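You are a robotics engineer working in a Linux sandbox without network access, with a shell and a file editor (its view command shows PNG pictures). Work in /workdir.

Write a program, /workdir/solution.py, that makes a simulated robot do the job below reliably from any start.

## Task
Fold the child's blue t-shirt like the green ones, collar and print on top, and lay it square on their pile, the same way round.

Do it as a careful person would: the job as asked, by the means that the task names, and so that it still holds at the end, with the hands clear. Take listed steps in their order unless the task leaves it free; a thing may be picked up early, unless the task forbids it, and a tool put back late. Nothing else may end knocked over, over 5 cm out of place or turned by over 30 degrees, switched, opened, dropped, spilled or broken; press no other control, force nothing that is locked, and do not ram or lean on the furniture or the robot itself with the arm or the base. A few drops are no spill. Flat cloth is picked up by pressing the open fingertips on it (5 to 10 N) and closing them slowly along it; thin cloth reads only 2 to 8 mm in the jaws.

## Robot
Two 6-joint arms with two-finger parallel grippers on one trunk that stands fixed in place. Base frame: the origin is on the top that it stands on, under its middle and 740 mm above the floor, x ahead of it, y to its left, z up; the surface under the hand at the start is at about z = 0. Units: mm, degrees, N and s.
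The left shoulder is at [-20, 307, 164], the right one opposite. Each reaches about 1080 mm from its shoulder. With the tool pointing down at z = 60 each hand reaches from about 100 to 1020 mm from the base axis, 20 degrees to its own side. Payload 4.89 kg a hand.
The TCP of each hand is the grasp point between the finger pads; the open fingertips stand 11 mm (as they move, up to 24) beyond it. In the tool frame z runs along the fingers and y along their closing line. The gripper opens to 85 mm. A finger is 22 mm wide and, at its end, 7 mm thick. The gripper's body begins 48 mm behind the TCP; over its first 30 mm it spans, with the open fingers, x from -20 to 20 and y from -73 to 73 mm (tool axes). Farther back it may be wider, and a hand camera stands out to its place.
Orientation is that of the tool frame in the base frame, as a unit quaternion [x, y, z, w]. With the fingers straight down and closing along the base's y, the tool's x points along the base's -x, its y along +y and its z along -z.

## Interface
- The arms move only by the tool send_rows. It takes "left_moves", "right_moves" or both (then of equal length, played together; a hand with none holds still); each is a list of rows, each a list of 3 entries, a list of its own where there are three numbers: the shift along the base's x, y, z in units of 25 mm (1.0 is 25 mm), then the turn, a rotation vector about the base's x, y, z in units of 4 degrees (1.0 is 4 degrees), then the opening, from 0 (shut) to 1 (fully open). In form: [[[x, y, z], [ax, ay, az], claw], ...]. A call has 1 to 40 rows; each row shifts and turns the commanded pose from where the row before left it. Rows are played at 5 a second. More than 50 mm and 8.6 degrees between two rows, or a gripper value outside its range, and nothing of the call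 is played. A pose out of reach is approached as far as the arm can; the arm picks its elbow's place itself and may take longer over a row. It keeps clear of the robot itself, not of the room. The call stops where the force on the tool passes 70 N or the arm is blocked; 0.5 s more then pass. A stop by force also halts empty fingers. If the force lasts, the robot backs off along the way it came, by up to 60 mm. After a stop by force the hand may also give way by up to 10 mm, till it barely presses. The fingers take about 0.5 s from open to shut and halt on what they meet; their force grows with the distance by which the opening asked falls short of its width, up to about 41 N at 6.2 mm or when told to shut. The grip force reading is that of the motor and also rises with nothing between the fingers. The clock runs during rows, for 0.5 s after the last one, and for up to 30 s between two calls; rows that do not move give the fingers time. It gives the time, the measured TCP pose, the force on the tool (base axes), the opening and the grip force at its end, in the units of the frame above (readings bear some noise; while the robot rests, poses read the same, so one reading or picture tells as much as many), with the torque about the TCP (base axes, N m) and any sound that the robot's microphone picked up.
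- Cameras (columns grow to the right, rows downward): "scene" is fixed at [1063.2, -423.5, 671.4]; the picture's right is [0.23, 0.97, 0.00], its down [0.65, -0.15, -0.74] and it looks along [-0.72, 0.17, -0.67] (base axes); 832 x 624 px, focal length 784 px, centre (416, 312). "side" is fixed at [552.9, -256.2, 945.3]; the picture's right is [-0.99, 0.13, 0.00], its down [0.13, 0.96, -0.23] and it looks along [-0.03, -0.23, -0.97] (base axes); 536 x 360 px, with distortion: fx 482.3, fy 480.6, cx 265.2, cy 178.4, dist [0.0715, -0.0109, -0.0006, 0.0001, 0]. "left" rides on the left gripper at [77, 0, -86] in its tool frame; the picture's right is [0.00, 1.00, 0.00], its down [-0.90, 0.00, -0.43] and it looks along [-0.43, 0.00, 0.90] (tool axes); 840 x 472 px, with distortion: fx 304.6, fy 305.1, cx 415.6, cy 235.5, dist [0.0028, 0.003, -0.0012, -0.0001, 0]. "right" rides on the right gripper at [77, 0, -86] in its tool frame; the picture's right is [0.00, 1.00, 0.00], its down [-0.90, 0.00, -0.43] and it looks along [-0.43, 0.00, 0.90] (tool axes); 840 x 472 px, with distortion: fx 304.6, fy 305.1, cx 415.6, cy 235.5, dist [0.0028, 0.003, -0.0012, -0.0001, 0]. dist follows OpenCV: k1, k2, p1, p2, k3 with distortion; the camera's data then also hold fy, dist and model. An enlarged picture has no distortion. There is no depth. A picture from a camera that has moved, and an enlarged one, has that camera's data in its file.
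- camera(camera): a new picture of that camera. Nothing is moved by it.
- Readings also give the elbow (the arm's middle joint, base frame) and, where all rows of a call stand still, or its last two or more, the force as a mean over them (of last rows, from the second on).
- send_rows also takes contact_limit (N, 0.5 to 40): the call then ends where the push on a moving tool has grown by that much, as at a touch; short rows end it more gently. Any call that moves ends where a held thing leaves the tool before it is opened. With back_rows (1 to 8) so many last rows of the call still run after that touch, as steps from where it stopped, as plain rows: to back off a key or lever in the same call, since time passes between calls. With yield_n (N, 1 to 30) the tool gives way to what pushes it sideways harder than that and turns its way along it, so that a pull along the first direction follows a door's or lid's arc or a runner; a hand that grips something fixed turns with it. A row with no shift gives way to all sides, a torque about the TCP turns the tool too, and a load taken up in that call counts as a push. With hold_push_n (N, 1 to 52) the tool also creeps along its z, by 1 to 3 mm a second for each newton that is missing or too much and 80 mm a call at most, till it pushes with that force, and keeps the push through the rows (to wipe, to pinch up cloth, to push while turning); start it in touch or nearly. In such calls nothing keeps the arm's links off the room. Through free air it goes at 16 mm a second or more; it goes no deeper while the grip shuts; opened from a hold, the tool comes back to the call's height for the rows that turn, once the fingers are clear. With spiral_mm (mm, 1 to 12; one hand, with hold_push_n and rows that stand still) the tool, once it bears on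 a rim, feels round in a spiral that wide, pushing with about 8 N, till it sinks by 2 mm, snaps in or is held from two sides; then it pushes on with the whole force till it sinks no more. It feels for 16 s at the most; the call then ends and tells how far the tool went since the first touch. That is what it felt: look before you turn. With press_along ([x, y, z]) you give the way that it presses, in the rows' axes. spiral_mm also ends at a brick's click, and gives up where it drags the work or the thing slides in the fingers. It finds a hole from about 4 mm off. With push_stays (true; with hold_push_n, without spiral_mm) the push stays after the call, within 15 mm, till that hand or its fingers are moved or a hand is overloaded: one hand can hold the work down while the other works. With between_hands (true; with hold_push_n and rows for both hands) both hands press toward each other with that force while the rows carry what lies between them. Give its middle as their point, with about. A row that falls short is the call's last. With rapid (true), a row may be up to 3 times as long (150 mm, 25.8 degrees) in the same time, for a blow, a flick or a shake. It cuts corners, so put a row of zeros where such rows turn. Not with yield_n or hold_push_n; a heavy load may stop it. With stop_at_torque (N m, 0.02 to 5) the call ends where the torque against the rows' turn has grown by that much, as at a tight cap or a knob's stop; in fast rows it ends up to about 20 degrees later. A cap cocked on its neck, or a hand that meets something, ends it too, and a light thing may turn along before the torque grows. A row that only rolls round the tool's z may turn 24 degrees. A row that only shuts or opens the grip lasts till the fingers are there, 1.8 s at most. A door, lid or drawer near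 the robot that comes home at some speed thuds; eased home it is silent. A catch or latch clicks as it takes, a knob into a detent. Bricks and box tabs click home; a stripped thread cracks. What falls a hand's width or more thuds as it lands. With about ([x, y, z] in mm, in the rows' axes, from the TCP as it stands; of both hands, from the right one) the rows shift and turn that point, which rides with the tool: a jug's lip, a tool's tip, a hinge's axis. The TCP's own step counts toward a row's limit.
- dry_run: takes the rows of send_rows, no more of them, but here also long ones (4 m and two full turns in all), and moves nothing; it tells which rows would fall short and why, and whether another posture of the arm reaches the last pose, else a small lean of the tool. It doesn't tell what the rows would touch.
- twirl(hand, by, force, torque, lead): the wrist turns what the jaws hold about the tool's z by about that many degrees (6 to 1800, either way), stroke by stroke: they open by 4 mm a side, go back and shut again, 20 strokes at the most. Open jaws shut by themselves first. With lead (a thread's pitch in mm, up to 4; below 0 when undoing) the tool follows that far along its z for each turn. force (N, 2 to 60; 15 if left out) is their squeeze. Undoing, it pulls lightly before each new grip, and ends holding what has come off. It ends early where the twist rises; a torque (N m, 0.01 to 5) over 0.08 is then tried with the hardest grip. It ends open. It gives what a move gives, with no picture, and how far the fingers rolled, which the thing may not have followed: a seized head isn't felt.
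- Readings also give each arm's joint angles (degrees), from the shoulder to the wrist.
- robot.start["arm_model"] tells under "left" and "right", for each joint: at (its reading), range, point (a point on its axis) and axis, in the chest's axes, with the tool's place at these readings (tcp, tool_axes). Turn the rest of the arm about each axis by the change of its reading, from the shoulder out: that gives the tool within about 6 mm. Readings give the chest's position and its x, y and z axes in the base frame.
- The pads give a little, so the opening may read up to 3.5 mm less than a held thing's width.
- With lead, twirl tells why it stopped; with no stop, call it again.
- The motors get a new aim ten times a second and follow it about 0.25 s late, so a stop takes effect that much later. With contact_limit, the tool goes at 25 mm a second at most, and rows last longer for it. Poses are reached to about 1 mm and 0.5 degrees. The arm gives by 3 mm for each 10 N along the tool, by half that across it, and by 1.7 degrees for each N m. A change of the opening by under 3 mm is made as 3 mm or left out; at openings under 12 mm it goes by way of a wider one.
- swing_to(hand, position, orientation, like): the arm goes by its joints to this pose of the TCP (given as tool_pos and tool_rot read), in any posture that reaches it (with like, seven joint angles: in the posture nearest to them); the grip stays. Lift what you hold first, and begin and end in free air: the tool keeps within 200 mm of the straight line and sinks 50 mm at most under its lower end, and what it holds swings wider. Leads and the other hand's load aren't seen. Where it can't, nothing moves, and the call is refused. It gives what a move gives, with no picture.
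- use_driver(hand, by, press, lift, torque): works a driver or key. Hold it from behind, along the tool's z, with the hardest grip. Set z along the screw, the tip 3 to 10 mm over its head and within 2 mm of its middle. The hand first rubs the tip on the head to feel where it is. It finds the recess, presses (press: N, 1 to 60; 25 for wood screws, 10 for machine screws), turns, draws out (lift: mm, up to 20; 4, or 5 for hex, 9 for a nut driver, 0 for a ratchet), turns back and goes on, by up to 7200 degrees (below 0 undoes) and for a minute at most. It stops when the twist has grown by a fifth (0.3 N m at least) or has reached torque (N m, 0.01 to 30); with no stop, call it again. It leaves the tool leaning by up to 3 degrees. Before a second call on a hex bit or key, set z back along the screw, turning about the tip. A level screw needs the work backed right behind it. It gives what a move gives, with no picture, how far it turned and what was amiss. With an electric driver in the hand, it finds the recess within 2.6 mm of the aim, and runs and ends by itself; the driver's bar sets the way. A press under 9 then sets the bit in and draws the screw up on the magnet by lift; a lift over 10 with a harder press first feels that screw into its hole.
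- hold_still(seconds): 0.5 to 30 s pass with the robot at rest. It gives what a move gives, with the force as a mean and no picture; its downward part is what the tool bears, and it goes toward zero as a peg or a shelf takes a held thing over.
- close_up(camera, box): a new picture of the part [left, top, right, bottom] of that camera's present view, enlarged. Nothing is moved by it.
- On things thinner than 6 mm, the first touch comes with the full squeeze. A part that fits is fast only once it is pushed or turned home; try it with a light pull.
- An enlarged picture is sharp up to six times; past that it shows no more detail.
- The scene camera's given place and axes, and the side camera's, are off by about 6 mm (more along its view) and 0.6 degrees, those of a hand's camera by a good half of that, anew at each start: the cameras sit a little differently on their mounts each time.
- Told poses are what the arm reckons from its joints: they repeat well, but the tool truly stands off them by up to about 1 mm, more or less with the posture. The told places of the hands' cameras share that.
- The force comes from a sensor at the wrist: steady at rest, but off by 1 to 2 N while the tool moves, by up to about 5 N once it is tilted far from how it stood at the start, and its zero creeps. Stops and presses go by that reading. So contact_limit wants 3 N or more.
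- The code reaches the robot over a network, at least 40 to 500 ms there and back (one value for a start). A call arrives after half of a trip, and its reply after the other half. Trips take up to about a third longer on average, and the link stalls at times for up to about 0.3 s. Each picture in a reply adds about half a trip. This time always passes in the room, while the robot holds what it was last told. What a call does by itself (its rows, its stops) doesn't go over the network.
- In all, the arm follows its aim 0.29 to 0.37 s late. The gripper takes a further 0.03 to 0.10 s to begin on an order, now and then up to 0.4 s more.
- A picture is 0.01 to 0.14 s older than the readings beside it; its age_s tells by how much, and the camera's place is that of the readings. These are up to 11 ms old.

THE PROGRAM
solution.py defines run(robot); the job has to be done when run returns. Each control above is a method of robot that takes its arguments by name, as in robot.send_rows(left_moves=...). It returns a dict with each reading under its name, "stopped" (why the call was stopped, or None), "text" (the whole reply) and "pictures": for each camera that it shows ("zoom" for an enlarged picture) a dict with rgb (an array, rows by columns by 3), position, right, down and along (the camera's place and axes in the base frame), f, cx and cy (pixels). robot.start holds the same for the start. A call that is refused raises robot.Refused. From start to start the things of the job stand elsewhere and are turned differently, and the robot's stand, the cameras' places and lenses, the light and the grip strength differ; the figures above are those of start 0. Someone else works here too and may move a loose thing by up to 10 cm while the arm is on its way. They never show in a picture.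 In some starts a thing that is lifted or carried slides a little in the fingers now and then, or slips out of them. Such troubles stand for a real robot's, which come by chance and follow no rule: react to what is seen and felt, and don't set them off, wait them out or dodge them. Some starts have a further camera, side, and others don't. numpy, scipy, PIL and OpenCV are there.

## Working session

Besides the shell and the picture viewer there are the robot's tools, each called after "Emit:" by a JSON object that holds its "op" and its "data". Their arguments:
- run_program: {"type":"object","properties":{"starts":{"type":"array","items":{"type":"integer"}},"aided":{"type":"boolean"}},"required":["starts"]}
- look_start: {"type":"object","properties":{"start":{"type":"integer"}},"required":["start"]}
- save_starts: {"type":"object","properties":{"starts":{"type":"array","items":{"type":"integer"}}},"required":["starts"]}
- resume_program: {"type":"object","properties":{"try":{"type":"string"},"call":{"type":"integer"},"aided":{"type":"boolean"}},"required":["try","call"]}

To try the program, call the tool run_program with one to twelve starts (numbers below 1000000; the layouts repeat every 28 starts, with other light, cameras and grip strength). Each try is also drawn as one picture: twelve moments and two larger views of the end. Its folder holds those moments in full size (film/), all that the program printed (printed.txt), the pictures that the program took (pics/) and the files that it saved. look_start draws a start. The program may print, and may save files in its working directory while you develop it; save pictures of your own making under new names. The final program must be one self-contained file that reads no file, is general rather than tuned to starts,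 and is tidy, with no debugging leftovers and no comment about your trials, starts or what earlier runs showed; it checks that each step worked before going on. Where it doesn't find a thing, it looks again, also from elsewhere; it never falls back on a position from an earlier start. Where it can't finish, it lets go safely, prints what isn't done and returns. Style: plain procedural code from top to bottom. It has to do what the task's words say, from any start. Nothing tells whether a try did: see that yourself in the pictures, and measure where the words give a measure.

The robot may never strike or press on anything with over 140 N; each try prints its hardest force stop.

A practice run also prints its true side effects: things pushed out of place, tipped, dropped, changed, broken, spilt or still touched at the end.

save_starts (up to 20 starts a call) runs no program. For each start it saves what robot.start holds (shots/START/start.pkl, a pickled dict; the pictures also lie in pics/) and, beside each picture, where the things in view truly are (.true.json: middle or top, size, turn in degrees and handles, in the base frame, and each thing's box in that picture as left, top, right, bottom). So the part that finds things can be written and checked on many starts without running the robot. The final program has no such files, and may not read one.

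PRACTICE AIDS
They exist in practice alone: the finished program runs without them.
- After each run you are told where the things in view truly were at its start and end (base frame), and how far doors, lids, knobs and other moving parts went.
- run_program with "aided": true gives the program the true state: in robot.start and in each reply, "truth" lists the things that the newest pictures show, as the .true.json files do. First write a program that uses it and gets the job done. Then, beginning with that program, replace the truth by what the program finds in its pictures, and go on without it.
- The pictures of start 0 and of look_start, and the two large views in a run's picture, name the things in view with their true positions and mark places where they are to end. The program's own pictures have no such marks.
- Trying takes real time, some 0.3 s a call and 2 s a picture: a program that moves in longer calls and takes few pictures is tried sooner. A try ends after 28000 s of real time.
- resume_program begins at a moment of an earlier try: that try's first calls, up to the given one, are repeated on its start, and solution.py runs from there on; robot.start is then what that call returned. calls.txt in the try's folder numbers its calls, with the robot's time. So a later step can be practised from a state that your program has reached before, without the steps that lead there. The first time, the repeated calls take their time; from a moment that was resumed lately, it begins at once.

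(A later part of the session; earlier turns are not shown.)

View /workdir/tmp/m.jpg

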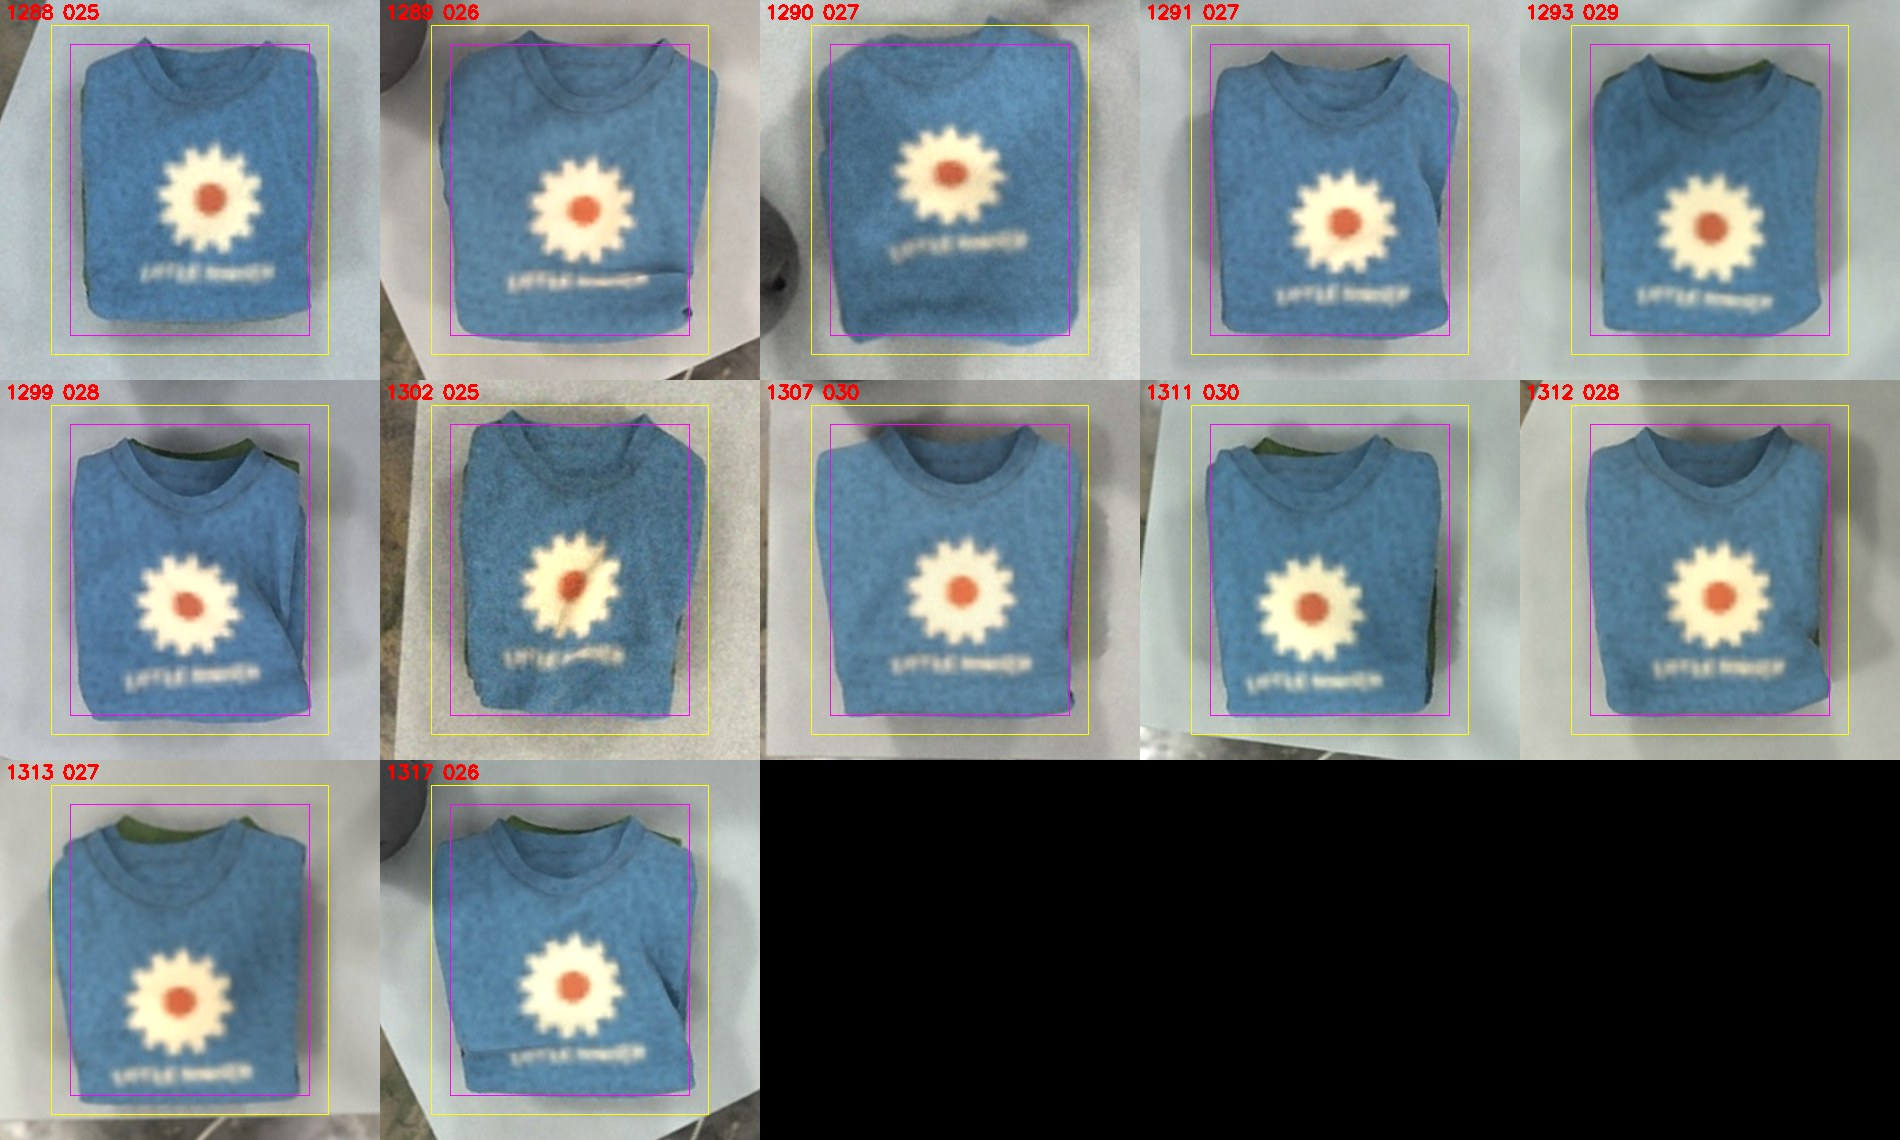

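View /workdir/tmp/m1.jpg

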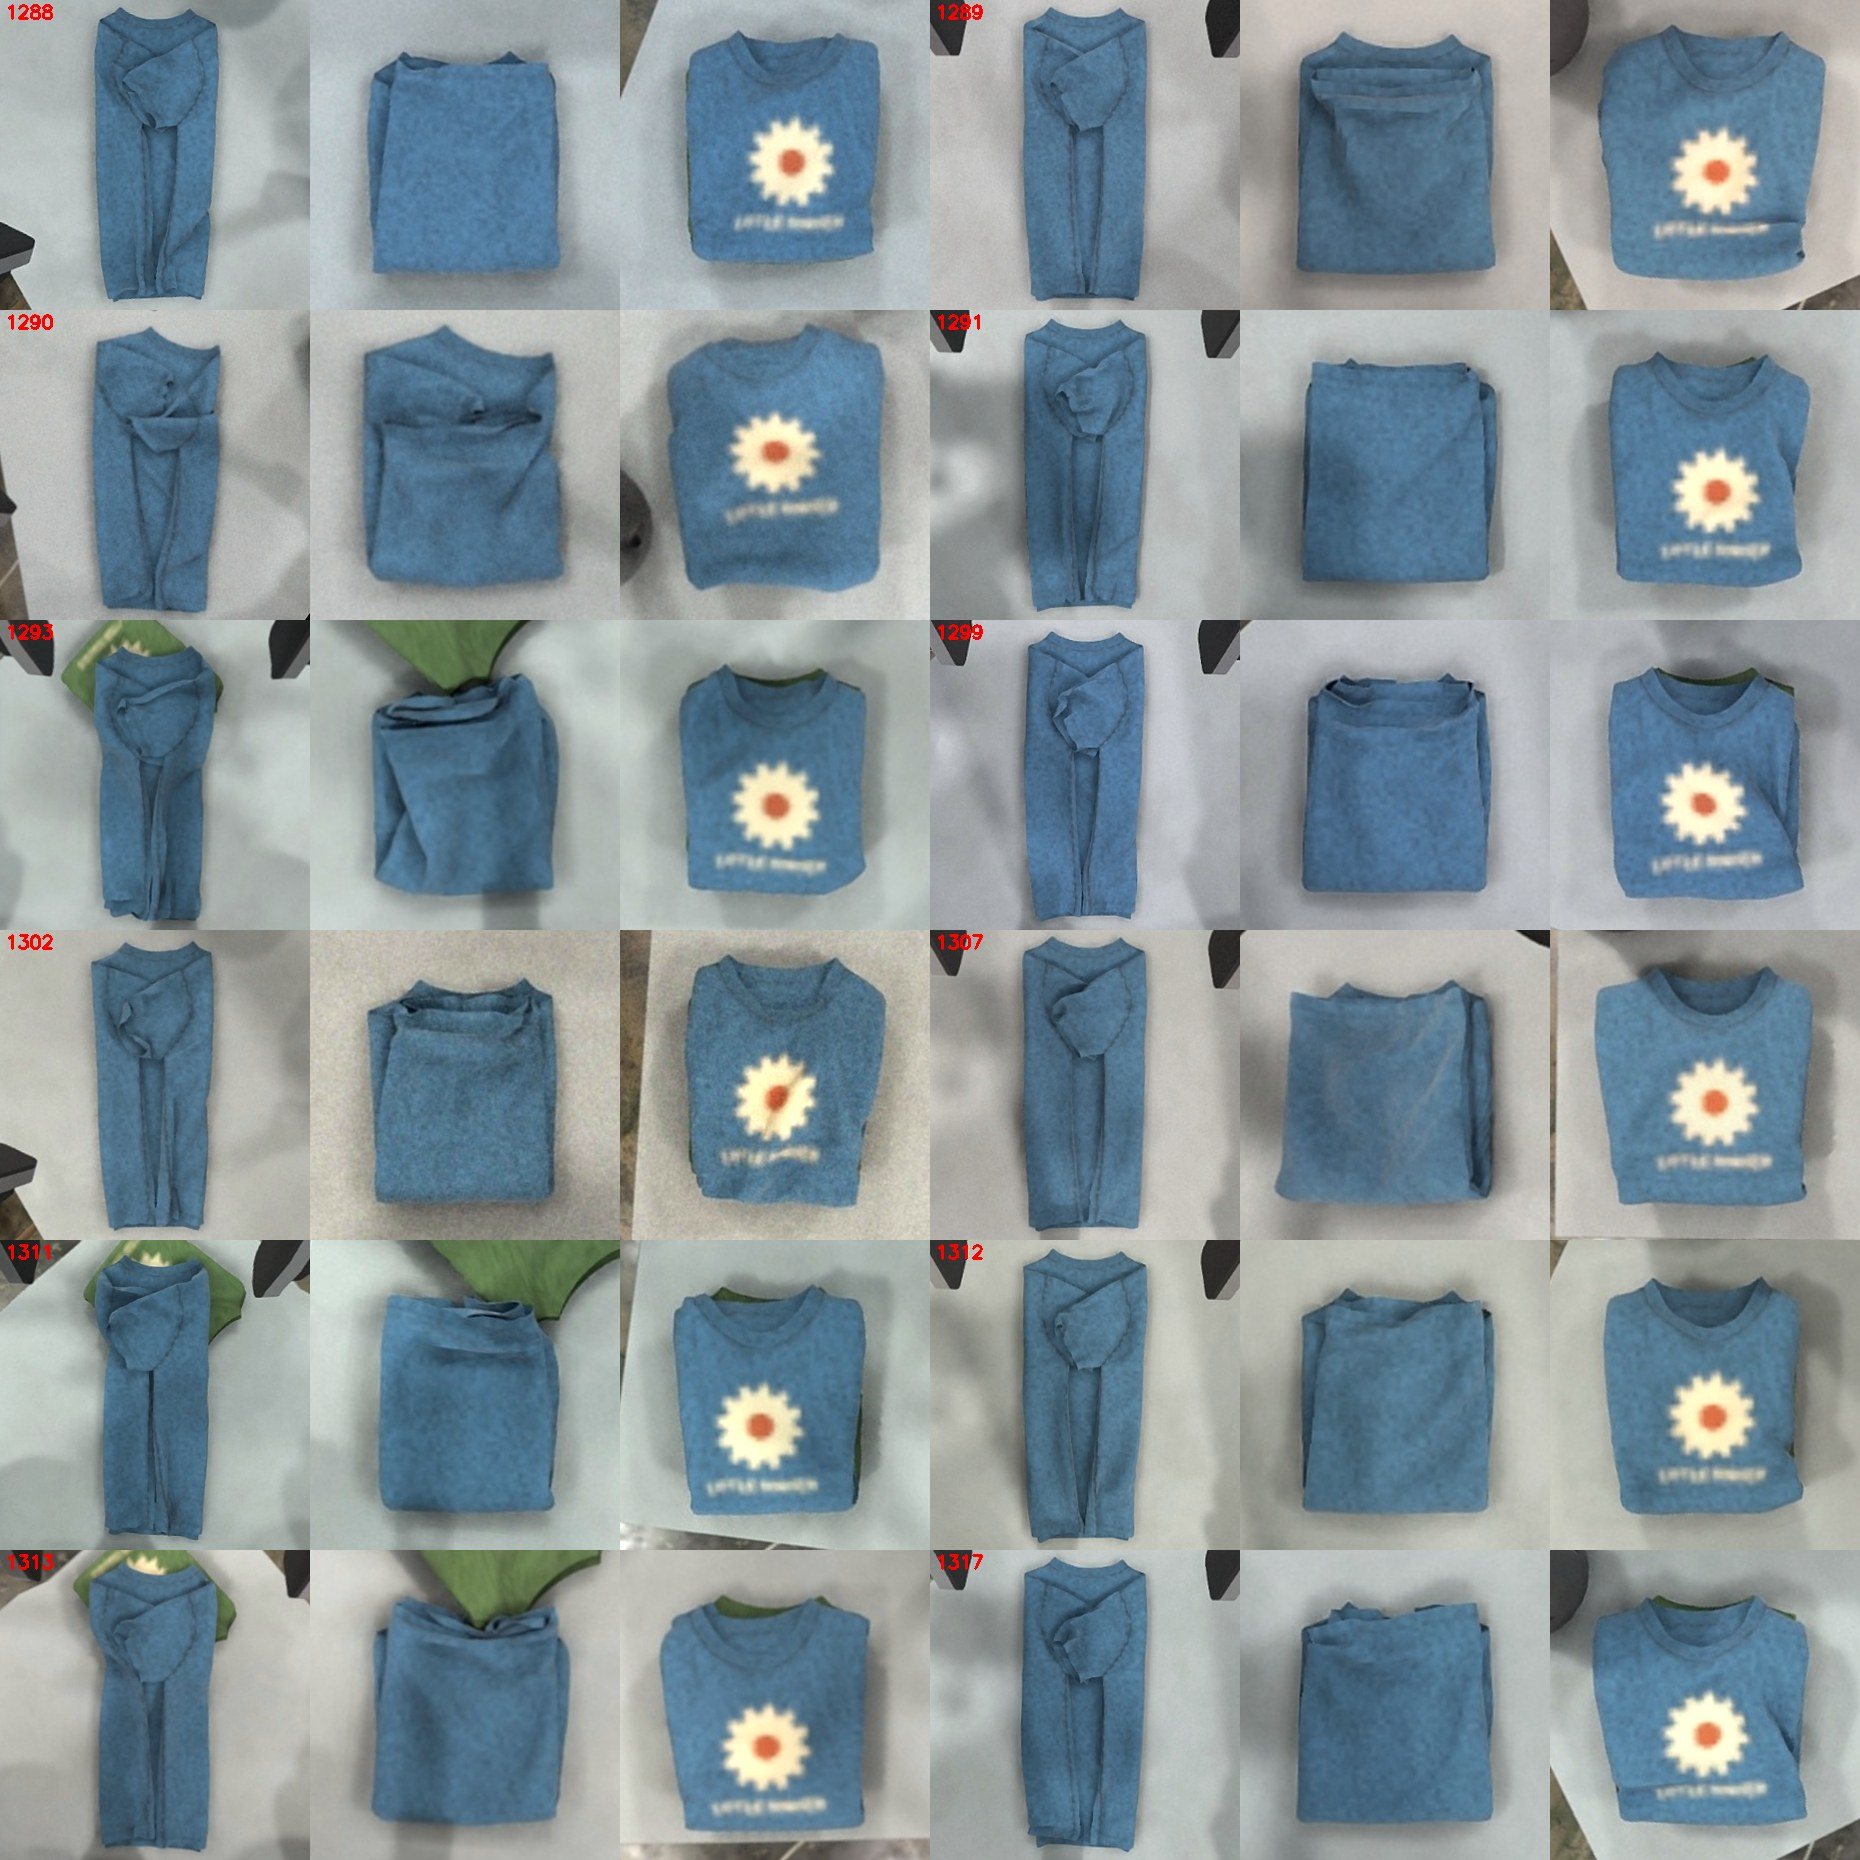

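```bash
cd /workdir; export OMP_NUM_THREADS=1 OPENBLAS_NUM_THREADS=1; grep -v "^  pic\|^still\|^dry" runs/037_start1290/log.txt | cut -c1-210 | head -120; python dev/kv.py 037 1290 -n470
```

```text
  #1 t=2.3 real 3 (l (513 230 452) w85.3 F (0.4 -0.4 0.2) off0) (r (513 -330 452) w85.3 F (0.9 -1.0 0.7) off0) 
  #4 t=5.6 real 3 (l (583 230 454) w85.3 F (-0.2 -0.2 0.1) off0) (r (583 -330 455) w85.3 F (-0.3 0.0 0.0) off0) 
table (-144 386) 45 1614 702
  #7 t=11.9 real 6 (l (199 -234 402) w85.3 F (0.3 0.1 0.2) off0) (r (402 -468 324) w85.3 F (0.4 -0.1 0.3) off1) 
  #9 t=18.2 real 6 (l (401 468 325) w85.3 F (0.0 -0.5 0.0) off0) (r (359 -234 401) w85.3 F (0.8 -1.4 0.6) off0) 
  #11 t=24.9 real 6 (l (132 -208 397) w85.3 F (0.7 -0.2 0.3) off1) (r (404 -450 330) w85.3 F (-0.2 0.1 0.4) off1) 
  #12 t=26.1 real 2 (l (132 -182 422) w85.3 F (0.4 -0.5 -0.1) off0) (r (404 -450 330) w85.3 F (0.0 -0.2 0.5) off0) 
  #13 t=27.4 real 2 (l (131 -182 422) w85.3 F (0.7 -0.4 -0.1) off1) (r (404 -453 329) w85.3 F (0.2 0.2 0.3) off0) 
  #14 t=28.7 real 2 (l (131 -158 447) w85.3 F (0.6 -0.2 0.0) off0) (r (404 -455 331) w85.3 F (0.1 0.1 0.2) off0) 
  #15 t=30.0 real 2 (l (125 -165 442) w85.3 F (0.5 -0.2 0.2) off1) (r (404 -456 330) w85.3 F (-0.2 0.0 0.6) off0) 
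  #16 t=31.2 real 2 (l (125 -140 468) w85.3 F (0.4 -0.3 0.3) off0) (r (404 -481 355) w85.3 F (-0.2 -0.1 -0.2) off0) 
pile (121 -208) 146 183 234
  #18 t=33.8 real 2 (l (168 -130 458) w85.3 F (0.1 -0.4 -0.1) off0) (r (398 -524 362) w85.3 F (0.1 -0.1 0.3) off1) 
  #19 t=35.0 real 2 (l (168 -106 483) w85.3 F (0.6 -0.3 0.0) off0) (r (398 -549 386) w85.3 F (-0.1 -0.1 0.3) off0) 
  #20 t=39.1 real 5 (l (415 1.6 402) w85.3 F (0.5 -0.5 0.6) off0) (r (-21 -882 444) w85.3 F (0.0 0.3 0.3) off1) 
plan 15 (left (431 -59 10 -168 0.0 0.0 44) (603 5.4 12 -60 0.0 0.0 0.0)) (right (216 27 10 116 0.0 0.0 44) (232 -209 54 120 0.0 0.0 0.0))
  #22 t=51.1 real 12 (l (401 467 324) w85.3 F (0.2 -0.5 0.3) off1) (r (395 -95 206) w51.1 F (0.1 -0.3 0.0) off1) 
  #23 t=59.0 real 10 (l (430 -60 103) w43.6 F (0.4 -0.3 0.6) off1) (r (216 26 100) w45.4 F (0.1 -0.1 0.4) off1) 
site (212 254) -60 31 False 175
  #25 t=61.3 real 3 (l (430 -59 103) w43.6 F (-0.1 0.0 0.5) off1) (r (216 27 100) w45.4 F (0.2 -0.2 0.3) off1) 
  #29 t=64.8 real 8 (l (430 -60 33) w43.9 F (0.1 0.2 1.1) off1) (r (216 27 30) w45.4 F (0.4 -0.3 0.4) off1) 
  #30 t=66.5 real 16 (l (430 -59 28) w43.9 F (0.3 0.0 1.8) off1) (r (216 26 26) w45.7 F (0.6 0.7 4.9) off1) 
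  #31 t=68.4 real 21 (l (430 -60 26) w43.9 F (0.2 0.1 5.8) off0) (r (216 27 25) w45.7 F (0.3 -0.4 5.9) off0) 
  #32 t=75.2 real 122 (l (431 -59 29) w4.7 F (-0.5 0.6 5.1) off0) (r (216 27 28) w4.0 F (-0.4 1.2 7.6) off0) 
  #33 t=79.7 real 97 (l (409 252 388) w4.0 F (0.0 -0.1 -0.4) off1) (r (114 82 388) w3.6 F (0.2 -0.2 -0.3) off1) 
  #34 t=82.9 real 53 (l (449 276 388) w4.0 F (-2.3 -1.4 -0.1) off1) (r (75 58 388) w4.0 F (2.5 1.1 0.2) off1) stopped in row 7 (left hand): the force on the tool changed by as much as was asked; the commanded p
  #35 t=87.1 real 68 (l (601 4.3 36) w4.0 F (-1.9 -0.7 0.8) off0) (r (233 -208 78) w3.6 F (1.8 1.4 -0.2) off0) 
  #36 t=89.2 real 27 (l (602 4.5 127) w36.0 F (0.1 0.0 -0.2) off1) (r (233 -208 169) w36.0 F (0.3 0.0 -0.3) off1) 
  #37 t=96.5 real 12 (l (430 2.1 403) w83.9 F (1.0 -0.2 -0.1) off1) (r (-22 -883 445) w83.5 F (0.3 0.0 0.5) off1) 
hem (318 106) -66 294 1.0 -19
plan 15 (right (439 149 4.0 24 0.0 0.0 28) (341 316 8.0 30 0.0 0.0 0.0)) (left (206 44 4.0 24 0.0 0.0 28) (94 173 8.0 30 0.4 4.0 0.0))
  #39 t=106.9 real 15 (l (213 40 174) w31.0 F (0.3 0.2 0.3) off1) (r (488 94 176) w29.9 F (0.3 0.0 0.2) off1) 
  #40 t=108.7 real 3 (l (206 43 99) w27.7 F (0.5 -0.1 0.3) off1) (r (439 149 99) w27.4 F (0.1 0.0 0.7) off1) 
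  #44 t=112.3 real 8 (l (205 44 29) w27.7 F (0.2 -0.1 0.8) off2) (r (440 149 29) w27.4 F (0.5 -0.2 0.6) off1) 
  #45 t=114.0 real 18 (l (205 44 26) w27.7 F (0.0 0.2 3.5) off2) (r (440 149 26) w27.4 F (-0.9 -1.0 8.6) off2) 
  #46 t=115.8 real 22 (l (206 43 26) w28.1 F (-0.4 -0.3 8.0) off0) (r (440 149 26) w27.4 F (-0.8 -0.9 7.3) off0) 
  #47 t=126.9 real 155 (l (206 43 26) w3.2 F (-0.9 0.9 8.4) off0) (r (440 149 26) w3.2 F (0.9 -0.1 5.8) off0) 
  #48 t=129.7 real 60 (l (280 -114 265) w3.2 F (0.1 0.1 -0.2) off0) (r (496 9.5 265) w3.2 F (0.2 0.1 -0.1) off1) 
  #49 t=131.8 real 34 (l (262 -124 265) w3.2 F (2.2 1.3 -0.5) off1) (r (514 20 265) w3.2 F (-2.1 -1.3 0.2) off1) stopped in row 4 (left hand): the force on the tool changed by as much as was asked; the commande
  #50 t=136.1 real 64 (l (95 174 32) w3.2 F (1.3 0.4 0.3) off0) (r (338 315 33) w3.2 F (-1.0 -0.9 0.0) off0) 
  #51 t=138.2 real 18 (l (94 171 121) w36.0 F (0.3 0.0 -0.4) off2) (r (339 315 123) w36.0 F (0.1 -0.3 -0.3) off1) 
  #52 t=147.6 real 14 (l (324 58 354) w75.6 F (0.2 -0.4 0.1) off2) (r (275 -908 388) w74.5 F (0.6 0.0 -0.3) off1) 
  #53 t=151.0 real 5 (l (400 55 401) w85.3 F (0.3 -0.1 -0.2) off2) (r (-22 -882 444) w85.3 F (0.4 -0.2 -0.1) off0) 
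hem (214 266) -61 305 1.0 -8.9
spread (214 266) -56 403 (385 377) -218 254 132636
beyond -1 80
beyond -1 123
plan 14 (left (350 325 4.0 -56 0.0 0.0 28) (249 255 16 -56 29 29 0.0)) (right (571 110 4.0 124 0.0 0.0 28) (398 -7.7 16 124 33 23 0.0))
  #55 t=162.4 real 16 (l (352 322 168) w28.1 F (0.5 -0.4 0.4) off2) (r (589 79 170) w29.5 F (0.1 -0.4 -0.1) off1) 
  #56 t=164.0 real 3 (l (350 326 97) w28.1 F (0.3 0.0 0.1) off2) (r (571 111 98) w29.5 F (0.0 -0.5 0.1) off1) 
  #58 t=166.3 real 3 (l (349 326 98) w28.1 F (0.4 -0.3 0.3) off2) (r (571 111 98) w29.5 F (0.3 -0.3 0.2) off1) 
  #62 t=170.6 real 13 (l (349 326 28) w28.1 F (0.2 0.0 1.3) off1) (r (570 111 28) w26.6 F (-0.2 -0.4 0.2) off1) 
  #63 t=172.3 real 30 (l (349 326 27) w28.4 F (-0.5 0.4 6.3) off2) (r (570 112 26) w27.4 F (-1.2 -1.5 10) off2) 
  #64 t=179.0 real 126 (l (350 325 27) w2.9 F (-0.2 -0.6 5.1) off0) (r (571 111 26) w2.5 F (-0.6 0.5 8.0) off0) 
  #65 t=183.2 real 51 (l (237 244 34) w2.5 F (0.4 0.4 1.4) off1) (r (385 -17 33) w2.5 F (-0.6 0.8 0.4) off1) 
  #66 t=185.3 real 20 (l (223 230 117) w23.8 F (0.5 0.6 1.2) off1) (r (369 -28 116) w24.5 F (-0.7 0.4 -0.5) off2) 
  #67 t=193.1 real 12 (l (417 76 402) w83.5 F (0.2 0.1 -0.4) off1) (r (-22 -884 443) w85.3 F (0.1 -0.2 -0.1) off2) 
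body (217 272) -56
beyond -1 1.0
beyond -1 -2.9
beyond 1 80
beyond 1 159
plan 14 (left (112 167 4.0 -56 -2.2 3.3 28) (215 236 16 -56 -33 -22 0.0)) (right (165 -84 4.0 -56 0.0 0.0 28) (397 72 16 -56 -33 -22 0.0))
  #69 t=203.2 real 14 (l (112 165 98) w28.4 F (0.3 0.0 0.1) off1) (r (164 -86 96) w27.4 F (-0.2 -0.2 0.3) off2) 
  #71 t=205.6 real 3 (l (113 166 99) w28.4 F (0.3 -0.3 0.4) off0) (r (164 -86 96) w27.4 F (-0.1 -0.2 -0.1) off2) 
  #75 t=209.1 real 8 (l (113 165 29) w28.4 F (0.4 0.1 0.4) off1) (r (164 -86 27) w27.4 F (0.4 -0.5 4.7) off3) 
  #76 t=210.7 real 19 (l (113 164 26) w28.4 F (-0.3 0.7 9.4) off1) (r (165 -86 27) w27.4 F (-0.1 -0.9 6.5) off2) 
  #77 t=212.7 real 25 (l (114 164 27) w2.2 F (1.2 -0.7 7.0) off0) (r (165 -86 28) w2.2 F (0.7 0.5 6.4) off0) 
  #78 t=217.8 real 64 (l (226 245 34) w2.2 F (-0.1 -0.2 0.5) off1) (r (409 80 35) w1.4 F (1.4 -1.3 1.8) off1) 
  #79 t=219.8 real 20 (l (242 256 117) w24.1 F (-0.2 0.4 -0.2) off1) (r (425 91 118) w23.8 F (1.6 -0.9 1.4) off2) 
  #80 t=228.9 real 12 (l (417 82 400) w83.2 F (0.5 0.0 -0.1) off2) (r (-22 -883 444) w83.5 F (0.0 -0.1 -0.1) off1) 
body (208 270) -56
beyond 1 6.7
beyond 1 3.6
strip (200 272) -55 407
plan -3.1 (left (159 233 5.0 35 34 24 36) (335 -26 20 34 4.5 28 0.0)) (right (257 294 5.0 215 -4.5 -3.2 36) (427 45 20 183 -29 17 0.0))
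  #82 t=244.7 real 18 (l (190 186 208) w46.4 F (0.4 0.5 1.1) off2) (r (589 19 220) w47.5 F (0.3 -0.2 0.1) off1) 
  #83 t=248.2 real 5 (l (145 225 99) w37.1 F (0.6 0.7 1.4) off1) (r (258 294 99) w36.7 F (0.5 -0.1 0.1) off1) 
  #87 t=251.7 real 7 (l (145 225 29) w37.1 F (0.7 0.9 1.7) off1) (r (258 295 29) w36.7 F (0.4 -0.3 0.7) off1) 
  #88 t=253.3 real 18 (l (145 225 27) w37.1 F (0.9 1.1 4.1) off1) (r (258 295 27) w37.1 F (-0.8 -1.2 8.3) off1) 
  #89 t=255.2 real 19 (l (145 225 27) w37.1 F (0.8 1.7 5.7) off0) (r (258 295 27) w36.7 F (0.2 -0.3 7.1) off0) 
  #90 t=266.7 real 125 (l (145 224 28) w2.5 F (0.9 0.0 7.8) off0) (r (258 295 28) w6.5 F (0.2 -0.3 7.2) off0) 
  #91 t=272.1 real 66 (l (334 -37 42) w2.2 F (1.8 1.1 2.2) off1) (r (438 39 39) w3.2 F (-0.7 -1.2 1.0) off0) 
  #92 t=274.2 real 25 (l (331 -51 128) w24.1 F (1.1 0.7 0.4) off1) (r (453 30 124) w24.1 F (-0.2 -1.3 0.1) off1) 
  #93 t=283.4 real 15 (l (435 11 371) w76.0 F (0.1 -0.2 -0.3) off0) (r (146 -896 406) w77.0 F (-0.1 -0.4 0.2) off1) 
  #94 t=285.6 real 4 (l (449 22 402) w82.8 F (0.5 -0.4 0.0) off1) (r (-21 -883 443) w83.9 F (0.3 0.0 0.0) off1) 
strip (292 124) -52 223
packet (291 131) -55 185 240 -53 190 42512
plan 8.8 (left (354 157 10 -145 -0.7 -0.5 40) (244 -207 62 -136 -38 -1.8 0.0)) (right (246 80 10 35 0.3 0.2 40) (169 -317 62 53 -46 3.0 0.0))
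  #96 t=304.2 real 19 (l (354 158 103) w39.2 F (0.4 -0.2 0.0) off1) (r (244 81 101) w40.3 F (0.3 -0.1 0.5) off1) 
rest ()
  #98 t=306.5 real 2 (l (354 158 103) w39.2 F (0.3 0.1 0.1) off1) (r (245 81 100) w40.3 F (0.2 0.0 0.4) off2) 
  #102 t=310.0 real 7 (l (354 158 34) w39.6 F (0.7 -0.1 1.6) off1) (r (245 81 31) w40.3 F (-0.2 -0.5 2.3) off2) 
  #103 t=311.7 real 21 (l (354 158 31) w39.6 F (0.2 0.0 3.4) off1) (r (245 81 30) w40.7 F (-0.1 -0.4 5.7) off1) 
  #104 t=313.6 real 23 (l (354 157 30) w39.6 F (-0.6 0.0 5.7) off0) (r (245 81 30) w40.7 F (-0.5 -0.7 7.9) off0) 
  #105 t=316.0 real 36 (l (354 157 32) w6.8 F (-0.5 -0.5 7.5) off0) (r (245 82 33) w7.9 F (-0.4 0.6 8.4) off0) 
  #106 t=325.0 real 82 (l (145 -37 332) w6.5 F (0.4 -0.4 -0.4) off0) (r (61 -140 333) w6.8 F (0.4 -0.1 -0.3) off1) 
  #107 t=327.7 real 21 (l (45 -74 333) w6.5 F (0.8 -0.2 -0.6) off1) (r (-28 -184 333) w6.8 F (0.6 -0.5 0.0) off1) 
pile now ((129 -210) 145 192 214)
  #110 t=334.5 real 55 (l (259 -202 81) w6.1 F (-0.4 -1.1 0.4) off2) (r (188 -316 80) w6.8 F (1.3 -0.1 2.3) off1) 
  #111 t=336.6 real 15 (l (278 -201 165) w24.1 F (0.4 0.0 -0.2) off1) (r (209 -317 161) w23.8 F (0.6 -1.6 1.0) off2) 
  #112 t=345.7 real 28 (l (207 -207 363) w74.9 F (0.7 -0.1 -0.3) off1) (r (-22 -884 445) w85.3 F (0.2 -0.2 0.1) off1) 
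  #113 t=347.4 real 2 (l (193 -208 401) w85.3 F (0.6 -0.1 -0.1) off2) (r (-22 -884 445) w85.3 F (0.0 -0.2 0.0) off1) 
pulls (6.0 0.0 5.7 0.0) 5.7
beyond the pile (13 10 16 4.3) 46380 928
  #115 t=353.6 real 5 (l (400 468 324) w85.3 F (0.6 0.0 -0.4) off2) (r (-22 -884 445) w85.3 F (0.1 0.0 0.1) off1) 
```

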